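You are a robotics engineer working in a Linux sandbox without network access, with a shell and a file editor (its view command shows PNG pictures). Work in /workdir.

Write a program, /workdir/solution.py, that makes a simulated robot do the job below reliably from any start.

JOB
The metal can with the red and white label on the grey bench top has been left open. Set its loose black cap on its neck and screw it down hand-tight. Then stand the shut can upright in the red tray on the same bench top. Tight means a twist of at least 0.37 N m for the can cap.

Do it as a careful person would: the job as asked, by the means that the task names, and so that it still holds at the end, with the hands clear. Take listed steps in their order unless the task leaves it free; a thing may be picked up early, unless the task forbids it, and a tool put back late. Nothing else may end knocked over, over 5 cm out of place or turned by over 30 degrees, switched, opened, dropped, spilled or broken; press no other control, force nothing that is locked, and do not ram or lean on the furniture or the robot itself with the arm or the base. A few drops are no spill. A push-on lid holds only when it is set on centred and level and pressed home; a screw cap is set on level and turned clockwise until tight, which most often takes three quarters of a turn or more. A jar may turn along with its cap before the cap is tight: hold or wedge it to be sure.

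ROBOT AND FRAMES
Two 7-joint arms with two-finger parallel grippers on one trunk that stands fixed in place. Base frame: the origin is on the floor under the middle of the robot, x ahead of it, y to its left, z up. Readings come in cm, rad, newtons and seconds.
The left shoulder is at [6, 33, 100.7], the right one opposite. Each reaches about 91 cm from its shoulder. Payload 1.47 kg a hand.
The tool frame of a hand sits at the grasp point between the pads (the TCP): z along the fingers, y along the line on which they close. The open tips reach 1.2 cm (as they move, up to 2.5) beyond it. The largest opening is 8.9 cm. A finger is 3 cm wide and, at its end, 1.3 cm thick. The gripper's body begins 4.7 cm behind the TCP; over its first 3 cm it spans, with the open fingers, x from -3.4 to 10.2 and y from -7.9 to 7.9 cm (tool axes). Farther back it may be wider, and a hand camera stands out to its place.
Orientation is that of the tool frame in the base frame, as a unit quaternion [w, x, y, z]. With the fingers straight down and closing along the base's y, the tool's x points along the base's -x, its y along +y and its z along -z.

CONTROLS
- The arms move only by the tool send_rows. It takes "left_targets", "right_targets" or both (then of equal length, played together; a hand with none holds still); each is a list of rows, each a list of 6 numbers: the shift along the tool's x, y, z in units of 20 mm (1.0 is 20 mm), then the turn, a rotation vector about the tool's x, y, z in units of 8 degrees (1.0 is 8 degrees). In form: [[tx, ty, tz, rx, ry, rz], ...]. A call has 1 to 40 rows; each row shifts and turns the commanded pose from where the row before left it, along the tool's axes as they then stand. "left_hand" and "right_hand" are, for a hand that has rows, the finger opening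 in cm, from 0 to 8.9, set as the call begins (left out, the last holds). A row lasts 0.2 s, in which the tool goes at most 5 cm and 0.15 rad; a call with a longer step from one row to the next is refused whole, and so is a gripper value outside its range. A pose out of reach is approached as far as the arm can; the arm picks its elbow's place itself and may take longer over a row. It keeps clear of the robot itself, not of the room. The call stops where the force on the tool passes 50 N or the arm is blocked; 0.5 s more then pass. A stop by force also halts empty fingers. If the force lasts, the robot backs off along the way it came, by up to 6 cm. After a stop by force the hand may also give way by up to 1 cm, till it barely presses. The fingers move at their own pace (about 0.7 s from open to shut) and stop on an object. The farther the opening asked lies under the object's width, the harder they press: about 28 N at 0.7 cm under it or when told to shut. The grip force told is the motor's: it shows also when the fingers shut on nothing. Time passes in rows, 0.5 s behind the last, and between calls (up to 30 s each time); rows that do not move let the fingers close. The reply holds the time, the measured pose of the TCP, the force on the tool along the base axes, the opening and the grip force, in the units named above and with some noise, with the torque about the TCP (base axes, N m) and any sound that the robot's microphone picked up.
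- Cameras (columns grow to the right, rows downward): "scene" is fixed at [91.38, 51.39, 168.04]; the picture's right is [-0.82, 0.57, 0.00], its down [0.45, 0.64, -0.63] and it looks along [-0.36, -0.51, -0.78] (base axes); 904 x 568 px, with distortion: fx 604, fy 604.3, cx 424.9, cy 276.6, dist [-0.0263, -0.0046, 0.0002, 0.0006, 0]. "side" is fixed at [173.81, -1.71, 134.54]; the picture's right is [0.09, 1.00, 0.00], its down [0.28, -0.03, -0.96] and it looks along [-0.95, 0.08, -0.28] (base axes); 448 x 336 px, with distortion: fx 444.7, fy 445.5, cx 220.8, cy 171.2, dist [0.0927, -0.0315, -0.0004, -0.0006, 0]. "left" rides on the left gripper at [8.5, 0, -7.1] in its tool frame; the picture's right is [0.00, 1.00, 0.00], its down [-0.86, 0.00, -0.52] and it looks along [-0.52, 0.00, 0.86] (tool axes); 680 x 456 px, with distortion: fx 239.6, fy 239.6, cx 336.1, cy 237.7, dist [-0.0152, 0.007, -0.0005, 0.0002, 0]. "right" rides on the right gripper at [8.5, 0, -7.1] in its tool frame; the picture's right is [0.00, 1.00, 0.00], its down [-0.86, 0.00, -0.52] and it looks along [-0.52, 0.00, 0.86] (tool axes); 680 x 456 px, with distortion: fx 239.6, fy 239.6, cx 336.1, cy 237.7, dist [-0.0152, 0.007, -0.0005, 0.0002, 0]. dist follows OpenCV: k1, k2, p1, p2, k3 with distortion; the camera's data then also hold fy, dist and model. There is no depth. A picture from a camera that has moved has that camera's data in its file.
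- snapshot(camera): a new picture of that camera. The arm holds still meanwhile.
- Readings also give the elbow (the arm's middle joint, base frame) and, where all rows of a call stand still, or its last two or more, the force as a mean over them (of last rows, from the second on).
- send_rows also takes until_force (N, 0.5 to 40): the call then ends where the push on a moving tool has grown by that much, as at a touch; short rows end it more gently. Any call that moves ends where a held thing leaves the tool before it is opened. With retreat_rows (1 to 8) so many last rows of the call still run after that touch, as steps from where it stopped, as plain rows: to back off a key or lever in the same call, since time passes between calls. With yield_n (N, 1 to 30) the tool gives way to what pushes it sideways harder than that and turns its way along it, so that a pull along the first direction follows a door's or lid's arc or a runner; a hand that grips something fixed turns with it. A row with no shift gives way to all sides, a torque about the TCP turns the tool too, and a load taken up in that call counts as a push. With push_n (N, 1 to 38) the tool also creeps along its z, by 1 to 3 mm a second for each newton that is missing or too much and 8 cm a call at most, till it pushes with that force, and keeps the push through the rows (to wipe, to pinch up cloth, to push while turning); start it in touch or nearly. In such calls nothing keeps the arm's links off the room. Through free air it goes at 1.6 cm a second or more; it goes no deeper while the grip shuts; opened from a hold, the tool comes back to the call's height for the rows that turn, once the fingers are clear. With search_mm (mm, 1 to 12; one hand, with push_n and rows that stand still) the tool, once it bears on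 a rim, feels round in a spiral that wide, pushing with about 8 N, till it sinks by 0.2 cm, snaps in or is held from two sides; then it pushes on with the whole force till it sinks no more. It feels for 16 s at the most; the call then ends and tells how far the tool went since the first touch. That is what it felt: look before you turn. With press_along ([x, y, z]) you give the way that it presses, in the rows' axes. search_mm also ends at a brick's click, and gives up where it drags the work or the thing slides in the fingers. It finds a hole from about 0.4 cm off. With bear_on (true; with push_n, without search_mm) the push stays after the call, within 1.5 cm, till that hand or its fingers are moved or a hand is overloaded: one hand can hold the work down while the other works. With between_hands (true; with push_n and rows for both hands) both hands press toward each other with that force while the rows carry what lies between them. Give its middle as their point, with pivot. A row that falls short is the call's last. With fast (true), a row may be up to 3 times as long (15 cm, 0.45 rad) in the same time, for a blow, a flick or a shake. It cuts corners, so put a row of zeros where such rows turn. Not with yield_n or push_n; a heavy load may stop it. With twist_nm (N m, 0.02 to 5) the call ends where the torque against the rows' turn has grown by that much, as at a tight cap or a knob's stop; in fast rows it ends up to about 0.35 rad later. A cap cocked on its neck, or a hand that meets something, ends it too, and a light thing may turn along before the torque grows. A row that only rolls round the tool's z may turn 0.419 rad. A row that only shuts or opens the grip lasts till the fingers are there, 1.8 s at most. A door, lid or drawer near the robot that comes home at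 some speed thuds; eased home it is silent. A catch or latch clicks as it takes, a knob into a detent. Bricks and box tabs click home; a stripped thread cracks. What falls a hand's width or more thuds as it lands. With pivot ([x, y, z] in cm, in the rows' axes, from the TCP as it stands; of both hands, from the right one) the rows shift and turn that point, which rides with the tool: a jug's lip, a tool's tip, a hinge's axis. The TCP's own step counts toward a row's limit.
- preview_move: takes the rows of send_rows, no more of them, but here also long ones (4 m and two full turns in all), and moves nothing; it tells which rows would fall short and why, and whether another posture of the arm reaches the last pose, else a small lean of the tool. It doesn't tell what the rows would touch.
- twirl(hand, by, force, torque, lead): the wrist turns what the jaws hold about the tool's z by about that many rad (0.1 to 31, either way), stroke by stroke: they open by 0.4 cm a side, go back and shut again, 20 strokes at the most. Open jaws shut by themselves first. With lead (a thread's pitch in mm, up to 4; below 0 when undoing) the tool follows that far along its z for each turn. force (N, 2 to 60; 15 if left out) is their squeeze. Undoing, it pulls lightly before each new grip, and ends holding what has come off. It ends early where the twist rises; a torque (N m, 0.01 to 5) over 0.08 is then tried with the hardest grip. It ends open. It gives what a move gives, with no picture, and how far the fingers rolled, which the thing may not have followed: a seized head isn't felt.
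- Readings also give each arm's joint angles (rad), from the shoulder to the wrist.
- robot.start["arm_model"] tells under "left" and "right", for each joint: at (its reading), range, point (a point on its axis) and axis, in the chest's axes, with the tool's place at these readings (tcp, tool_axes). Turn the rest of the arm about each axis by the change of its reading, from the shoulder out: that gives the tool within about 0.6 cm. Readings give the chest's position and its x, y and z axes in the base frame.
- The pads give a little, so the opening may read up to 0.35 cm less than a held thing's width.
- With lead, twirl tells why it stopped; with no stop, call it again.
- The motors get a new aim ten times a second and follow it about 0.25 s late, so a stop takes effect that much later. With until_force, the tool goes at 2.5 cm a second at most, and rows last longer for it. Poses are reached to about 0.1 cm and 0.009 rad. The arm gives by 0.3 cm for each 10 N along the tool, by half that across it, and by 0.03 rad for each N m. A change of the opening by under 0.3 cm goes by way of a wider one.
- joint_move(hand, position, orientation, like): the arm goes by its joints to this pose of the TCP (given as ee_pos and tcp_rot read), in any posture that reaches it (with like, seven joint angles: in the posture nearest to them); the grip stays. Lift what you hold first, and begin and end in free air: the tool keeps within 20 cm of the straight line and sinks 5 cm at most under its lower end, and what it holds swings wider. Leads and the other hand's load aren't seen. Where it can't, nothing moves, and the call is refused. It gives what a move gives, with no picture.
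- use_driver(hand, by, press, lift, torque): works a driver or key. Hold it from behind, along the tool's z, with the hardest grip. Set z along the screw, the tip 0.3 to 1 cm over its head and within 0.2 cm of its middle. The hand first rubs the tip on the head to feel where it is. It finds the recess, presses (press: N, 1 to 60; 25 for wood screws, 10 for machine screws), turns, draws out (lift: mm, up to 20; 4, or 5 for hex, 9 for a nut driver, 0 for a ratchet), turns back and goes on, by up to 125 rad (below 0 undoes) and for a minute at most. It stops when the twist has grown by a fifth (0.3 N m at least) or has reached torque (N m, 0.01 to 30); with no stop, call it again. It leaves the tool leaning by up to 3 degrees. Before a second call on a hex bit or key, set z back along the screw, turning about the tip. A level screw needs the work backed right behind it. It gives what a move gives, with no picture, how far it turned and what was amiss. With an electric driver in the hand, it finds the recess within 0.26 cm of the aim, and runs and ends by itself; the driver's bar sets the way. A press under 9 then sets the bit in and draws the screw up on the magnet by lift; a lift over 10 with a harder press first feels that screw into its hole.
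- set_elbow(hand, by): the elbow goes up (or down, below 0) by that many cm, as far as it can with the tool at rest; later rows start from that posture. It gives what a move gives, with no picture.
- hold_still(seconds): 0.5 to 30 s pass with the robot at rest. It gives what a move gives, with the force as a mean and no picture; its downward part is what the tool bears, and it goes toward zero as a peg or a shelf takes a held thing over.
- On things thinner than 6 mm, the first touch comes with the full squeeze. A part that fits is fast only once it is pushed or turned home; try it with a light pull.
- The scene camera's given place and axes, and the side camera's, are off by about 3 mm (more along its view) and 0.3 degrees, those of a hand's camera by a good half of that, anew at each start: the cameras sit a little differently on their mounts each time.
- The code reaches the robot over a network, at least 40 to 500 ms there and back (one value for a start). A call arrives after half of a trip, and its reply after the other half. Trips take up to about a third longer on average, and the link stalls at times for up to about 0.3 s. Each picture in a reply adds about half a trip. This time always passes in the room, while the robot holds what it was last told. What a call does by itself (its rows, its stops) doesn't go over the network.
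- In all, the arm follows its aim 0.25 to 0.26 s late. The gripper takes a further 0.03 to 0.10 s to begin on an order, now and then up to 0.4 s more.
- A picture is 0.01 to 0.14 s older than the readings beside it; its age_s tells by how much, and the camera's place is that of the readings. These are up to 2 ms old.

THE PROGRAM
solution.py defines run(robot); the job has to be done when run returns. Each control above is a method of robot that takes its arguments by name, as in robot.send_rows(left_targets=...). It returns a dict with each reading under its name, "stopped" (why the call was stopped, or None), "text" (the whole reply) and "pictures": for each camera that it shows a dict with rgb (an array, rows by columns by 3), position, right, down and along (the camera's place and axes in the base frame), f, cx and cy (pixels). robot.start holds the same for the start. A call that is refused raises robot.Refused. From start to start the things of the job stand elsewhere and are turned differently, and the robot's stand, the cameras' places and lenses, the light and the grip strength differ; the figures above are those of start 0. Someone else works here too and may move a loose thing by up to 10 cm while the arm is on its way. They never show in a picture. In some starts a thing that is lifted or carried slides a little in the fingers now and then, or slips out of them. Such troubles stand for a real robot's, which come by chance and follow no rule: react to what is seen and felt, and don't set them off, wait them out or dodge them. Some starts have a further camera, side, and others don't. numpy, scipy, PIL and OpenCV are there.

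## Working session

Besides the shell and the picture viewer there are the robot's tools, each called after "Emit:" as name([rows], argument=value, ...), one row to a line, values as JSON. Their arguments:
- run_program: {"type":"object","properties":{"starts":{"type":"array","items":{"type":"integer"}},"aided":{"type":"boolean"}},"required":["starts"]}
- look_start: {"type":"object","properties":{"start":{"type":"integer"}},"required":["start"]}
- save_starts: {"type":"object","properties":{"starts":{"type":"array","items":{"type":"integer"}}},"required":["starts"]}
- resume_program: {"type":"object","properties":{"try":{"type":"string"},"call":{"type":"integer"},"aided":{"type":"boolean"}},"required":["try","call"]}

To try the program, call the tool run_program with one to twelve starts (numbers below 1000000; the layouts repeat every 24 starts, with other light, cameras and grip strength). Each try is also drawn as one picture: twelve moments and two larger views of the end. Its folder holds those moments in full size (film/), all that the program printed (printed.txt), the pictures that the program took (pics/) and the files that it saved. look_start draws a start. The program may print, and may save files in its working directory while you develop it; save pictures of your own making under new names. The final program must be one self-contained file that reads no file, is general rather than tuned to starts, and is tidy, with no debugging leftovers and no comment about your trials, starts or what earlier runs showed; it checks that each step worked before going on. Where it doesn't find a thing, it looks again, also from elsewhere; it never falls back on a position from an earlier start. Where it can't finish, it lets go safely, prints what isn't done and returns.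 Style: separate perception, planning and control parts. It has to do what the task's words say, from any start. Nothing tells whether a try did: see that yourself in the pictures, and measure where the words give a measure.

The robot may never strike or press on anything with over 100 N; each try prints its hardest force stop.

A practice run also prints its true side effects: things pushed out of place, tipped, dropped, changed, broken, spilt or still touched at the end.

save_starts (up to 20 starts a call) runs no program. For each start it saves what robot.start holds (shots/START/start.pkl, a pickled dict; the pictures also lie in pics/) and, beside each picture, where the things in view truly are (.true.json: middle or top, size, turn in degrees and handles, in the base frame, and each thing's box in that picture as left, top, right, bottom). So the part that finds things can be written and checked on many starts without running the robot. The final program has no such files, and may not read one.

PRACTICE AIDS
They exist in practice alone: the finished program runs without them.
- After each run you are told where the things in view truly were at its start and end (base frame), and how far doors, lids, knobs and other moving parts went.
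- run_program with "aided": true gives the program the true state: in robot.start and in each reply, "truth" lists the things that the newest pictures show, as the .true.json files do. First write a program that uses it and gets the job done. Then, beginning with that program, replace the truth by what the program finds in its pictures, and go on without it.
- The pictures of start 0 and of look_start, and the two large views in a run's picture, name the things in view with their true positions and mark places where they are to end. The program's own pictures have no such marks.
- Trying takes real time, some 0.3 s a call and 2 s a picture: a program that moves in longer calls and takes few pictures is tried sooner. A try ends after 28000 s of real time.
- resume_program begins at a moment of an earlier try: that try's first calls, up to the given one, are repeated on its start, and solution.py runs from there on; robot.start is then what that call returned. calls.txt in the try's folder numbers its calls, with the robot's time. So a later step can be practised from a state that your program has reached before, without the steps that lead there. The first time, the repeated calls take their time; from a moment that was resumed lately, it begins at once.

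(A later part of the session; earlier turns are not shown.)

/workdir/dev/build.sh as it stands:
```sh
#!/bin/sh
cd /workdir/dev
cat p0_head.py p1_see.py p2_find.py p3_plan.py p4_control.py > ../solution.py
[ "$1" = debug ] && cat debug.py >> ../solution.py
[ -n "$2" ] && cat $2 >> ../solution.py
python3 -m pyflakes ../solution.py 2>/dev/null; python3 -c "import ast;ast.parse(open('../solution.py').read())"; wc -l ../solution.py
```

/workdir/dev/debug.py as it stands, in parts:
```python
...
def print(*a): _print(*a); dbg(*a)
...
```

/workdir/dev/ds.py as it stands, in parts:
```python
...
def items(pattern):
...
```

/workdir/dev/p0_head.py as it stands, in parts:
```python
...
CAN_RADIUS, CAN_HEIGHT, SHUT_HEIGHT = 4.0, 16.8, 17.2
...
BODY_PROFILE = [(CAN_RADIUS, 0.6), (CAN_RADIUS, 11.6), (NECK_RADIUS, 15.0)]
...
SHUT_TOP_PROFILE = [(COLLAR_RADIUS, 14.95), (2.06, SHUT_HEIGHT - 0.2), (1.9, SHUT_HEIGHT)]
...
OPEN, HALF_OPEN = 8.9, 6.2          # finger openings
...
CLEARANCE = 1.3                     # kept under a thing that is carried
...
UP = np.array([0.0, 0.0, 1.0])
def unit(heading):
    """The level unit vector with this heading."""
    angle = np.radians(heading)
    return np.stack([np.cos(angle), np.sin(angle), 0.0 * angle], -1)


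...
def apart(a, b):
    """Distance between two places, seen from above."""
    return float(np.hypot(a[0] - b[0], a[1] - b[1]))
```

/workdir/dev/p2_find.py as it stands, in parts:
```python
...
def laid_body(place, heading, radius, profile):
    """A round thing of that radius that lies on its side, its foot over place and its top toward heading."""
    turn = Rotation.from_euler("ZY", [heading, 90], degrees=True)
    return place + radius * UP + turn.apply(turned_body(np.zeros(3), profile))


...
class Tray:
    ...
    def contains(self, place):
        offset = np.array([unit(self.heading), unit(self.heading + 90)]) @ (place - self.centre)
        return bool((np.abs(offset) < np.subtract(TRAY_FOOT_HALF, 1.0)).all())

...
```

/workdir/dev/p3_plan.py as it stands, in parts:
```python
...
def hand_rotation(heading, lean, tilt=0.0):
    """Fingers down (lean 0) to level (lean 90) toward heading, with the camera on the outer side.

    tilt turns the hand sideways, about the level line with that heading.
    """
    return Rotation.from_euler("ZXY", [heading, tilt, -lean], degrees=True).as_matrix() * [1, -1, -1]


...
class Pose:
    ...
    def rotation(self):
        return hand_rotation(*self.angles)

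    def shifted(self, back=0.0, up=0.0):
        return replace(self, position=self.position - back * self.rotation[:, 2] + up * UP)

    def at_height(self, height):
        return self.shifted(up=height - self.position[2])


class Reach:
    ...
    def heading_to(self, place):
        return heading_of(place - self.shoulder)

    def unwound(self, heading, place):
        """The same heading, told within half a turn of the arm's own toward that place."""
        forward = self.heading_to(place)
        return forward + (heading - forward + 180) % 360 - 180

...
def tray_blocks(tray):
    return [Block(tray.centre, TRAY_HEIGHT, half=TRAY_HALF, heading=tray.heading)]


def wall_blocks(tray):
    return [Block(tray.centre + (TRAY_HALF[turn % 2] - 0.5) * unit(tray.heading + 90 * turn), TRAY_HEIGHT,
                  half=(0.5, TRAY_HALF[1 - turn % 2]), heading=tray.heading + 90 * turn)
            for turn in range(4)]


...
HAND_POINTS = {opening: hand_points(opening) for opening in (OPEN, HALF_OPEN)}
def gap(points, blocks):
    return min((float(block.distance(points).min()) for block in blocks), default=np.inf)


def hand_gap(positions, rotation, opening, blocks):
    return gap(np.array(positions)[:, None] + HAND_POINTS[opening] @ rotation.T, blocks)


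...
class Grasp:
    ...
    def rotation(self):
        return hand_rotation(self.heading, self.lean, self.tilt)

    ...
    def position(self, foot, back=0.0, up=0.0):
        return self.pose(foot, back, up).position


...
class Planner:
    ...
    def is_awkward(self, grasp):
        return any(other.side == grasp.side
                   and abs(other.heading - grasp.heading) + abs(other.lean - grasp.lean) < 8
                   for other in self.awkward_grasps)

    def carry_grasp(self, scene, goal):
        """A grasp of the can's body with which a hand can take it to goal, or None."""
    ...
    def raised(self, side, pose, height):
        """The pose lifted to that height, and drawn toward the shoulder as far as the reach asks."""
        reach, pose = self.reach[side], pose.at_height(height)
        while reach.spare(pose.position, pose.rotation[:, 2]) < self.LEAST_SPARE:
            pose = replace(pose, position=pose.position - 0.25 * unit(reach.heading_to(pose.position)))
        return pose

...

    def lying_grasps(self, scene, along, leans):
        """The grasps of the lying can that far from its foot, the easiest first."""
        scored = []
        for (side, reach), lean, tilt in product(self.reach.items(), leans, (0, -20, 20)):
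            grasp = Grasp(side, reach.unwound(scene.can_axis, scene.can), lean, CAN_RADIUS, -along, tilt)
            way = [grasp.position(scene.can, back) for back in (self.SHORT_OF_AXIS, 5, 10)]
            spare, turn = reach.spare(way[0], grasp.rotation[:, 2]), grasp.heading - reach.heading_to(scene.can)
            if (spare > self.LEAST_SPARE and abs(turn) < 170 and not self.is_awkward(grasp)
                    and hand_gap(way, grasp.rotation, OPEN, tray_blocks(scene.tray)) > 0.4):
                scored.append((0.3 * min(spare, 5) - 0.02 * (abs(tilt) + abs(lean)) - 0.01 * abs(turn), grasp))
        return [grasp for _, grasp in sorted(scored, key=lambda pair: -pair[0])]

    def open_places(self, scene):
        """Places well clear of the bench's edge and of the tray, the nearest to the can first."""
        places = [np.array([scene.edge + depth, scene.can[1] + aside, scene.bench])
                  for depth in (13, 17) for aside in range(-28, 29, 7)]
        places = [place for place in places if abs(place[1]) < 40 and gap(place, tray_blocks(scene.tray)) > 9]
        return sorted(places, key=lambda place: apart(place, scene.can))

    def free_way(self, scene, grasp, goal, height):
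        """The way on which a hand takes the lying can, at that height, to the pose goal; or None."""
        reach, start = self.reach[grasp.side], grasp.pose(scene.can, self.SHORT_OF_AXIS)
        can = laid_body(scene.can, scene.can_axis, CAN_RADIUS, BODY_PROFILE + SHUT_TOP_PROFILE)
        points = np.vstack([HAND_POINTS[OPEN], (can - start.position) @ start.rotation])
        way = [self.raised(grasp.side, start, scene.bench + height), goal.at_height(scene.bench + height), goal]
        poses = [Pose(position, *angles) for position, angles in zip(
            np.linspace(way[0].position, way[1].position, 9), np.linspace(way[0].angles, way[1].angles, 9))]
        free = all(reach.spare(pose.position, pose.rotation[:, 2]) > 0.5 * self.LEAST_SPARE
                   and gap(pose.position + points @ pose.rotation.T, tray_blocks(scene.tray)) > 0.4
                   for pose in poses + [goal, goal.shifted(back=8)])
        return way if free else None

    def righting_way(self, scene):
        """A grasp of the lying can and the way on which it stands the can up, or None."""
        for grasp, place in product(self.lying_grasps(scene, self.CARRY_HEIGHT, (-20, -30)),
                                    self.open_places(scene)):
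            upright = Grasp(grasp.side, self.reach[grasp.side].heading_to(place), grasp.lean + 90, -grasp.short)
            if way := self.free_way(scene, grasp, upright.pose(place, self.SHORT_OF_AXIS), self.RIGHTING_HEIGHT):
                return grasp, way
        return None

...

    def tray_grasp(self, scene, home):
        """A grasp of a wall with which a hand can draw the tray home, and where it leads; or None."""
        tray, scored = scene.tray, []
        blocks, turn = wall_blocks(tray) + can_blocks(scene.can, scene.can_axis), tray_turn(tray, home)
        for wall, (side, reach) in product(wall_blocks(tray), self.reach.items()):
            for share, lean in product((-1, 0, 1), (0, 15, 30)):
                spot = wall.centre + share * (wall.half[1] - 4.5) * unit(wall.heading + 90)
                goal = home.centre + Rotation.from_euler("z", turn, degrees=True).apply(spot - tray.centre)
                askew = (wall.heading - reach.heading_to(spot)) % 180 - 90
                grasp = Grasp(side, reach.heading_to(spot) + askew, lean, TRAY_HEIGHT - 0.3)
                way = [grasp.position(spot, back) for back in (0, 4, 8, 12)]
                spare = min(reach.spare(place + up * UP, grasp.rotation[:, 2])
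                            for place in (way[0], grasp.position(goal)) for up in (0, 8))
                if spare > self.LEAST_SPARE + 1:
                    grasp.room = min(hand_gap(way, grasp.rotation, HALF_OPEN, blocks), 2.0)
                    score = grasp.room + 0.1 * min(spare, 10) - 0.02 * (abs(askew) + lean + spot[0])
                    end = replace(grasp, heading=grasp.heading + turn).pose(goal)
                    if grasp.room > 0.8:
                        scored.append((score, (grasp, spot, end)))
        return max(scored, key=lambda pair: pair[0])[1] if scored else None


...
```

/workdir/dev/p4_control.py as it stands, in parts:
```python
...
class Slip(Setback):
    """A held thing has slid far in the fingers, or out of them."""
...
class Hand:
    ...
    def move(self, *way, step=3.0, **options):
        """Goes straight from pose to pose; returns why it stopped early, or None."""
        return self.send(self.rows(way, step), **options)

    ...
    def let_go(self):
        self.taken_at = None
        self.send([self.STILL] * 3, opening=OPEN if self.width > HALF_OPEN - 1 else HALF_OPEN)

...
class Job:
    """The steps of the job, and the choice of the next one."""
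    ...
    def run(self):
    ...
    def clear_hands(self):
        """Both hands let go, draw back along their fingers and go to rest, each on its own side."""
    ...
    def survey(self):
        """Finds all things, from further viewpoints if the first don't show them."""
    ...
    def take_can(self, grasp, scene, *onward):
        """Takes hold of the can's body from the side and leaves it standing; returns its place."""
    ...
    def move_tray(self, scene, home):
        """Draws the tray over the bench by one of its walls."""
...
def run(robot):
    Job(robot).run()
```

```bash
cd /workdir/dev; python3 - <<'E'
s=open('p3_plan.py').read()
a=s.index('    def lying_grasps'); b=s.index('    def tray_grasp')
s=s[:a]+'''    def lying_grasps(self, scene, along, leans):
        """The grasps of the lying can that far from its foot, the easiest first."""
        scored = []
        for (side, reach), lean, tilt in product(self.reach.items(), leans, (0, -20, 20)):
            grasp = Grasp(side, reach.unwound(scene.can_axis, scene.can), lean, CAN_RADIUS, -along, tilt)
            way = [grasp.position(scene.can, back) for back in (self.SHORT_OF_AXIS, 5, 10, 15)]
            spare = min(reach.spare(position, grasp.rotation[:, 2]) for position in way)
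            turn = abs(grasp.heading - reach.heading_to(scene.can))
            if (spare > self.LEAST_SPARE and turn < 170 and not self.is_awkward(grasp)
                    and hand_gap(way, grasp.rotation, OPEN, tray_blocks(scene.tray)) > 0.4):
                scored.append((0.3 * min(spare, 6) - 0.02 * (abs(tilt) + abs(lean)) - 0.01 * turn, grasp))
        return [grasp for _, grasp in sorted(scored, key=lambda pair: -pair[0])]

    @staticmethod
    def open_places(scene):
        """Places well clear of the bench's edge and of the tray, the nearest to the can first."""
        places = [np.array([scene.edge + depth, y, scene.bench])
                  for depth in (13, 17) for y in range(-30, 37, 6)]
        return sorted((place for place in places if gap(place, tray_blocks(scene.tray)) > 9),
                      key=lambda place: apart(place, scene.can))

    def free_way(self, scene, grasp, goal, height):
        """The way on which a hand takes the lying can, that high, to the pose goal; or None."""
        reach, start = self.reach[grasp.side], grasp.pose(scene.can, self.SHORT_OF_AXIS)
        can = laid_body(scene.can, scene.can_axis, CAN_RADIUS, BODY_PROFILE + SHUT_TOP_PROFILE)
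        points = np.vstack([HAND_POINTS[OPEN], (can - start.position) @ start.rotation])
        first, last = (self.raised(grasp.side, pose, scene.bench + height) for pose in (start, goal))
        poses = [Pose(position, *angles) for position, angles in
                 zip(np.linspace(first.position, last.position, 9), np.linspace(first.angles, last.angles, 9))]
        free = all(reach.spare(pose.position, pose.rotation[:, 2]) >= self.LEAST_SPARE
                   and gap(pose.position + points @ pose.rotation.T, tray_blocks(scene.tray)) > 0.4
                   for pose in poses + [goal, goal.shifted(back=8)])
        return [first, last, goal] if free else None

    def righting_way(self, scene):
        """A grasp of the lying can and the way on which it stands the can up, or None."""
        for grasp, place in product(self.lying_grasps(scene, self.CARRY_HEIGHT, (-20, -30)),
                                    self.open_places(scene)):
            heading = self.reach[grasp.side].heading_to(place)
            goal = Pose(place + self.CARRY_HEIGHT * UP, heading, grasp.lean + 90).shifted(self.SHORT_OF_AXIS)
            if way := self.free_way(scene, grasp, goal, self.RIGHTING_HEIGHT):
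                return grasp, way
        return None

    def drawing_way(self, scene):
        """A grasp of the lying can and the way on which it lays the can ready for righting, or None."""
        for grasp, turn, place in product(self.lying_grasps(scene, 2.5, (0, 15, 30)),
                                          (0, -45, 45, -80, 80), self.open_places(scene)):
            axis = grasp.heading + turn
            foot = place - SHUT_HEIGHT / 2 * unit(axis)
            goal = replace(grasp, heading=axis).pose(foot, self.SHORT_OF_AXIS)
            way = self.free_way(scene, grasp, goal, CAN_RADIUS + self.SHORT_OF_AXIS + CLEARANCE)
            if way and all(self.righting_way(replace(scene, can=foot + 1.5 * unit(heading), can_axis=axis))
                           for heading in (0, 120, 240)):
                return grasp, way
        return None

    def lying_can_way(self, scene):
        return self.righting_way(scene) or self.drawing_way(scene)

    def tray_aside(self, scene):
        """The tray, shifted a little so that a hand gets at the can that lies against it; or None."""
        trays = [Tray(scene.tray.centre + 4 * unit(heading), scene.tray.heading)
                 for heading in (90, -90, 45, -45)]
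        return next((tray for tray in trays if self.lying_can_way(replace(scene, tray=tray))), None)

'''+s[b:]
open('p3_plan.py','w').write(s)
E
python3 t_right2.py
cat > exp31.py <<'E'
def experiment(spy):
    """Lays the can down along a tray wall, 2.2 cm off, and draws the tray up to it."""
    job=Job(spy); mv=job.move_can; done=[0]; pl=job.planner
    def move_can(scene,goal):
        if done[0] or not scene.tray.contains(goal):
            return mv(scene,goal)
        done[0]=1; tray=scene.tray
        for lean in (60,70):
            grasp=pl.carry_grasp(scene,goal); grasp.lean=lean; h=job.hands[grasp.side]; break
        wall=min(wall_blocks(tray),key=lambda w:w.centre[1]); out=unit(wall.heading)
        axis=max((wall.heading+90,wall.heading-90),key=lambda a:-unit(a)[0]); axis=h.reach.unwound(axis,scene.can)
        mid=wall.centre+7.3*out; mid[2]=scene.bench; mid+=max(scene.edge+11-mid[0],0)*-unit(axis)
        tilt=max((-20,20),key=lambda t:-hand_rotation(axis,0,t)[:,2]@out)
        foot=mid-8.6*unit(axis)
        goal_pose=Grasp(grasp.side,axis,grasp.lean-90,CAN_RADIUS,-10.2,tilt).pose(foot,0.6)
        can=job.take_can(grasp,scene)
        h.move(h.pose.shifted(up=14)); h.move(goal_pose.at_height(scene.bench+24),step=2.0); h.move(goal_pose.shifted(up=1),step=1.0)
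        h.move(goal_pose.shifted(up=-.5),step=.5,until_force=3); h.move(Pose(h.position-0.6*out,*h.pose.angles),step=.5); h.let_go()
        job.clear_hands(); sc=job.survey()
        if sc.can_axis is not None:
            g=gap(laid_body(sc.can,sc.can_axis,4,BODY_PROFILE),tray_blocks(sc.tray)); print('GAP',round(g,1))
            job.move_tray(sc,Tray(sc.tray.centre+(g-0.1)*out,sc.tray.heading))
        raise Slip('fake')
    job.move_can=move_can
    job.run()
E
./build.sh debug exp31.py
```

```text
Counter({'right': 134, 'draw': 64, 'aside': 10, 'none': 2}) max t 4.136630269000001
none 0.3s [77.97 12.28] 27 -0.0 59.5
none 0.2s [85.53  5.46] -97 11.8 59.5
1712 ../solution.py
```

Emit:
run_program(starts=[488,489,491,493,494], aided=true)

```text
start 488: the program ran to its end; ended at 686 s after 248 calls; force stops 0; side effects: stock tipped; red tray was pushed out of place; stock was dropped, not set down; picture: runs/063_start488/film.png
truly, at the start (base frame, cm): empty cement can middle [79.3, -1.1, 88.4], turned 147.0 degrees; red parts tray middle [73.3, 27.8, 84.2], turned 116.0 degrees
truly, at the end (base frame, cm): empty cement can middle [80.8, 1.7, 84.0], turned -5.0 degrees; red parts tray middle [75.8, 22.5, 84.2], turned 116.0 degrees
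truly, parts that move: left out button slides from 0 (shut) to 4 (open) mm: -0 at the start, -0 to -0 on the way, -0 at the end; enabling button slides from 0 (shut) to 4 (open) mm: -0 at the start, -0 to -0 on the way, -0 at the end; mode switch turns from 0 (shut) to 60 (open) degrees: 0 at the start, 0 to 0 on the way, 0 at the end
The cap is tightened to 0.67 N m.
GAP 6.1
Setback: fake
Setback: the lying can cannot be grasped
Setback: the lying can cannot be grasped
Setback: the lying can cannot be grasped
Not done: the shut can lies on its side on the bench, not in the tray.

start 489: the program ran to its end; ended at 420 s after 206 calls; force stops 0; side effects: none; picture: runs/063_start489/film.png
truly, at the start (base frame, cm): empty cement can middle [82.6, -13.9, 88.4], turned 92.0 degrees; red parts tray middle [73.5, 30.3, 84.2], turned -21.0 degrees
truly, at the end (base frame, cm): empty cement can middle [73.3, 30.3, 88.8], turned 88.0 degrees; red parts tray middle [73.5, 30.3, 84.2], turned -21.0 degrees; can cap middle [73.3, 30.3, 96.8], turned 12.0 degrees
truly, parts that move: left out button slides from 0 (shut) to 4 (open) mm: -0 at the start, -0 to -0 on the way, -0 at the end; enabling button slides from 0 (shut) to 4 (open) mm: -0 at the start, -0 to -0 on the way, -0 at the end; mode switch turns from 0 (shut) to 60 (open) degrees: 0 at the start, 0 to 0 on the way, 0 at the end
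The cap is tightened to 0.61 N m.
Setback: fake
Setback: what the left hand held has slipped
Done: the can is shut tight and stands in the tray.

start 491: the program ran to its end; ended at 555 s after 221 calls; force stops 0; side effects: stock tipped; stock was dropped, not set down; picture: runs/063_start491/film.png
truly, at the start (base frame, cm): empty cement can middle [70.3, -10.2, 88.4], turned 180.0 degrees; red parts tray middle [70.4, 23.0, 84.2], turned 70.0 degrees
truly, at the end (base frame, cm): empty cement can middle [106.5, 76.6, 4.0], turned -140.0 degrees; red parts tray middle [70.4, 23.1, 84.2], turned 71.0 degrees
truly, parts that move: left out button slides from 0 (shut) to 4 (open) mm: -0 at the start, -0 to -0 on the way, -0 at the end; enabling button slides from 0 (shut) to 4 (open) mm: -0 at the start, -0 to -0 on the way, -0 at the end
The cap is tightened to 0.66 N m.
Setback: could not find the can, its cap or the tray
Setback: could not find the can, its cap or the tray
Setback: could not find the can, its cap or the tray
Not done: the can is shut tight, but it does not stand in the tray.

start 493: the program ran to its end; ended at 531 s after 197 calls; force stops 0; side effects: stock tipped; stock was dropped, not set down; picture: runs/063_start493/film.png
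truly, at the start (base frame, cm): empty cement can middle [66.8, 3.0, 88.4], turned 38.0 degrees; red parts tray middle [72.8, 29.7, 84.2], turned 80.0 degrees
truly, at the end (base frame, cm): empty cement can middle [28.7, 4.5, 4.0], turned -178.0 degrees; red parts tray middle [72.8, 30.0, 84.2], turned 80.0 degrees
truly, parts that move: left out button slides from 0 (shut) to 4 (open) mm: -0 at the start, -0 to -0 on the way, -0 at the end
The cap is tightened to 0.62 N m.
Setback: could not find the can, its cap or the tray
Setback: could not find the can, its cap or the tray
Setback: could not find the can, its cap or the tray
Not done: the can is shut tight, but it does not stand in the tray.

start 494: the program ran to its end; ended at 602 s after 230 calls; force stops 0; side effects: none; picture: runs/063_start494/film.png
truly, at the start (base frame, cm): empty cement can middle [79.8, 9.1, 88.4], turned 151.0 degrees; red parts tray middle [67.0, 30.9, 84.2], turned -78.0 degrees
truly, at the end (base frame, cm): empty cement can middle [71.2, 27.7, 88.8], turned -53.0 degrees; red parts tray middle [71.0, 27.8, 84.2], turned -78.0 degrees; can cap middle [71.2, 27.7, 96.8], turned 165.0 degrees
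truly, parts that move: left out button slides from 0 (shut) to 4 (open) mm: -0 at the start, -0 to -0 on the way, -0 at the end; enabling button slides from 0 (shut) to 4 (open) mm: -0 at the start, -0 to -0 on the way, -0 at the end
The cap is tightened to 0.63 N m.
GAP 4.3
Setback: the left hand did not get through: stopped in row 6 (left hand): the force on the tool changed by as much as was asked; the commanded pose now lies on the row's line, as far along as the tool got
Done: the can is shut tight and stands in the tray.
```

```bash
cd /workdir; ls; ls dev; cat dev/build.sh; wc -l dev/p*.py dev/final_v4.py
```

```text
__pycache__
dev
pics
runs
shots
solution.py
start0
summ.py
base.py
brief.sh
build.sh
debug.py
dl.py
ds.py
exp1.py
exp10.py
exp11.py
exp12.py
exp13.py
exp14.py
exp15.py
exp16.py
exp17.py
exp18.py
exp19.py
exp2.py
exp20.py
exp21.py
exp22.py
exp23.py
exp24.py
exp25.py
exp26.py
exp27.py
exp28.py
exp29.py
exp3.py
exp30.py
exp31.py
exp4.py
exp5.py
exp6.py
exp7.py
exp8.py
exp9.py
falls.py
final_v1.py
final_v2.py
final_v3.py
final_v4.py
fing.py
jumps.py
kin.py
layouts.pkl
load.py
mkways.py
p0_head.py
p1_see.py
p1_see.v9
p2_find.py
p2_find.v1
p2_find.v2
p2_find.v3
p2_find.v6
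p2_find.v9
p3_plan.py
p3_plan.v1
p3_plan.v2
p3_plan.v3
p3_plan.v6
p3_plan.v7
p3_plan.v8
p3_plan.v9
p4_control.py
p4_control.v2
p4_control.v3
p4_control.v4
p4_control.v5
p4_control.v6
p4_control.v8
p4_control.v9
prof.py
reach.py
sheet.py
slides.py
slips.py
stuck.py
t1.py
t_cal.py
t_close.py
t_close2.py
t_find.py
t_find2.py
t_h.py
t_held.py
t_held2.py
t_held3.py
t_ho.py
t_in.py
t_k.py
t_kin.py
t_kin2.py
t_kin3.py
t_lie.py
t_lie2.py
t_lie3.py
t_lie4.py
t_plan.py
t_rand.py
t_rand2.py
t_right.py
t_right2.py
t_rim.py
t_rim2.py
t_side.py
t_side2.py
t_side3.py
t_side4.py
t_survey.py
t_survey2.py
t_tm.py
t_tray.py
t_tray2.py
t_up.py
t_up2.py
t_up3.py
t_up4.py
t_v.py
t_wp.py
unused.py
v1.py
v10.py
v11.py
v2.py
v3.py
v4.py
v5.py
v6.py
v7.py
v8.py
v9.py
ways.pkl
#!/bin/sh
cd /workdir/dev
cat p0_head.py p1_see.py p2_find.py p3_plan.py p4_control.py > ../solution.py
[ "$1" = debug ] && cat debug.py >> ../solution.py
[ -n "$2" ] && cat $2 >> ../solution.py
python3 -m pyflakes ../solution.py 2>/dev/null; python3 -c "import ast;ast.parse(open('../solution.py').read())"; wc -l ../solution.py
    56 dev/p0_head.py
   127 dev/p1_see.py
   450 dev/p2_find.py
   436 dev/p3_plan.py
   556 dev/p4_control.py
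    33 dev/prof.py
  1473 dev/final_v4.py
  3131 total
```

```bash
cd /workdir; cat runs/063_start488/log.txt | tail -60; cat runs/063_start488/printed.txt | tail -20
```

```text
      read_scene -> None (7.0s)
  #214 [561] r send_ 14  p=[ 53.98 -41.85 115.74] F=[-0.  0.  0.] Tz=-0.03 w=8.87 q=[-1.6  1.4  2.3  2.1 -1.4  1.5  0.5] ez=108  
  #215 [564] l send_ 11  p=[ 70.37   3.57 116.02] F=[-0.  1.  0.] Tz=0.03 w=8.82 q=[-0.4  0.9  1.7  1.2 -1.4  1.4  0.7] ez=118  
  #216 [565] l send_ 1  p=[ 70.02   4.1  115.99] F=[-0. -0.  1.] Tz=0.01 w=8.82 q=[-0.4  0.9  1.7  1.3 -1.4  1.3  0.7] ez=118  
  #217 snap right
  #218 snap left
      find_tray -> Tray(centre=array([75.78, 22.57, 80.03]), heading=np.float64(116.20242173791033)) (1.3s)
      find_thing -> None (4.3s)
      find_thing -> None (3.6s)
      find_lying_can -> (array([81.71, 10.16, 79.99]), np.float64(263.33849166087816)) (31.0s)
      read_scene -> Scene(bench=np.float64(79.99000000000001), edge=60.25, tray=Tray(centre=array([75.78, 22.57, 80.03]), heading=np.float64(116.20242173791033)), can=array([81.71, 10.16, 79.99]), cap=None, cap_axis=None, can_axis=np.float64(263.33849166087816)) (40.2s)
== right_can
Setback: the lying can cannot be grasped
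== clear_hands
  #219 [598] r joint 0  p=[ 49.99 -47.91 118.  ] F=[-1. -1.  0.] Tz=0.01 w=8.87 q=[-2.2  1.   2.2  2.1 -0.5  1.  -0.3] ez=118  
  #220 [600] r set_e 0 {'by': np.float64(-14.170000000000002)} p=[ 50.02 -47.93 118.  ] F=[ 0. -1.  0.] Tz=-0.03 w=8.87 q=[-1.7  1.6  2.4  2.  -1.2  1.6  0. ] ez=104  
  #221 [603] l joint 0  p=[ 50.06  48.01 118.01] F=[0. 1. 0.] Tz=-0.05 w=8.82 q=[-2.2  1.   2.2  2.1 -0.6  1.  -0.3] ez=118  
  #222 [605] l set_e 0 {'by': np.float64(-14.179999999999993)} p=[ 50.04  47.96 117.99] F=[-0. -0.  0.] Tz=-0.01 w=8.82 q=[-1.7  1.6  2.4  2.  -1.2  1.6  0.1] ez=104  
== survey
  #223 [608] r send_ 10  p=[ 54.08 -20.17 115.93] F=[ 0.  0. -0.] Tz=0.05 w=8.87 q=[-1.3  1.1  2.3  2.1 -1.3  1.4  0.8] ez=116  
  #224 [611] l send_ 9  p=[ 53.92  23.86 115.89] F=[-0. -0. -0.] Tz=0.01 w=8.82 q=[-1.4  1.2  2.3  2.1 -1.3  1.4  0.8] ez=116  
  #225 snap right
  #226 snap left
      find_tray -> Tray(centre=array([75.81, 22.65, 79.98]), heading=np.float64(115.64099198670773)) (0.5s)
      find_thing -> None (1.1s)
      find_thing -> None (0.9s)
      read_scene -> None (2.4s)
  #227 [616] r send_ 6  p=[ 65.93 -31.69 116.  ] F=[ 0. -0. -0.] Tz=-0.02 w=8.87 q=[-1.2  1.1  2.1  1.7 -1.3  1.4  0.5] ez=116  
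  #228 [619] l send_ 7  p=[ 52.    44.24 116.13] F=[ 1.  0. -1.] Tz=0.02 w=8.82 q=[-1.7  1.4  2.4  2.1 -1.3  1.5  0.5] ez=108  
  #229 snap right
  #230 snap left
      find_tray -> Tray(centre=array([75.72, 22.56, 80.02]), heading=np.float64(116.17565820927766)) (0.8s)
      find_thing -> None (2.1s)
      find_thing -> None (2.1s)
      read_scene -> None (5.0s)
  #231 [628] r send_ 11  p=[ 51.98  -2.06 116.15] F=[-0. -0. -0.] Tz=0.0 w=8.87 q=[-0.9  0.9  2.1  1.9 -1.4  1.3  0.9] ez=121  
  #232 [630] l send_ 6  p=[ 67.84  36.07 116.04] F=[-0.  0.  1.] Tz=-0.01 w=8.82 q=[-1.1  1.1  2.   1.6 -1.4  1.5  0.6] ez=116  
  #233 snap right
  #234 snap left
      find_tray -> Tray(centre=array([75.76, 22.54, 80.05]), heading=np.float64(116.30734957794127)) (1.1s)
      find_thing -> None (3.2s)
      find_thing -> None (2.8s)
      read_scene -> None (7.1s)
  #235 [643] r send_ 14  p=[ 53.76 -42.08 116.01] F=[-1. -0.  0.] Tz=0.01 w=8.87 q=[-1.6  1.4  2.3  2.1 -1.3  1.5  0.5] ez=108  
  #236 [646] l send_ 11  p=[ 70.23   3.99 116.07] F=[ 0. -0.  0.] Tz=0.01 w=8.82 q=[-0.4  1.   1.7  1.2 -1.5  1.4  0.7] ez=118  
  #237 snap right
  #238 snap left
      find_tray -> Tray(centre=array([75.74, 22.54, 80.08]), heading=np.float64(116.29613262564686)) (1.2s)
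      find_thing -> None (4.0s)
      find_thing -> None (3.9s)
      find_lying_can -> (array([81.74, 10.18, 79.99]), np.float64(263.34796327395816)) (28.4s)
      read_scene -> Scene(bench=np.float64(79.99000000000001), edge=60.25, tray=Tray(centre=array([75.74, 22.54, 80.08]), heading=np.float64(116.29613262564686)), can=array([81.74, 10.18, 79.99]), cap=None, cap_axis=None, can_axis=np.float64(263.34796327395816)) (37.5s)
== right_can
Setback: the lying can cannot be grasped
== clear_hands
  #239 [679] r joint 0  p=[ 49.98 -47.95 117.95] F=[ 0. -1. -1.] Tz=-0.02 w=8.87 q=[-2.2  1.   2.2  2.1 -0.5  1.  -0.3] ez=118  
  #240 [680] r set_e 0 {'by': np.float64(-13.950000000000003)} p=[ 50.06 -47.94 118.04] F=[-0.  0. -1.] Tz=0.0 w=8.87 q=[-1.7  1.6  2.4  2.  -1.2  1.5  0. ] ez=105  
  #241 [684] l joint 0  p=[ 50.01  47.97 118.01] F=[ 0. -0. -0.] Tz=0.01 w=8.82 q=[-2.2  1.   2.2  2.1 -0.5  1.  -0.3] ez=118  
  #242 [686] l set_e 0 {'by': np.float64(-14.189999999999998)} p=[ 50.    48.02 118.02] F=[-0.  0.  0.] Tz=0.01 w=8.82 q=[-1.7  1.6  2.4  2.  -1.2  1.6  0. ] ez=104  
Not done: the shut can lies on its side on the bench, not in the tray.
The cap is tightened to 0.67 N m.
GAP 6.1
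Setback: fake
Setback: the lying can cannot be grasped
Setback: the lying can cannot be grasped
Setback: the lying can cannot be grasped
Not done: the shut can lies on its side on the bench, not in the tray.
```

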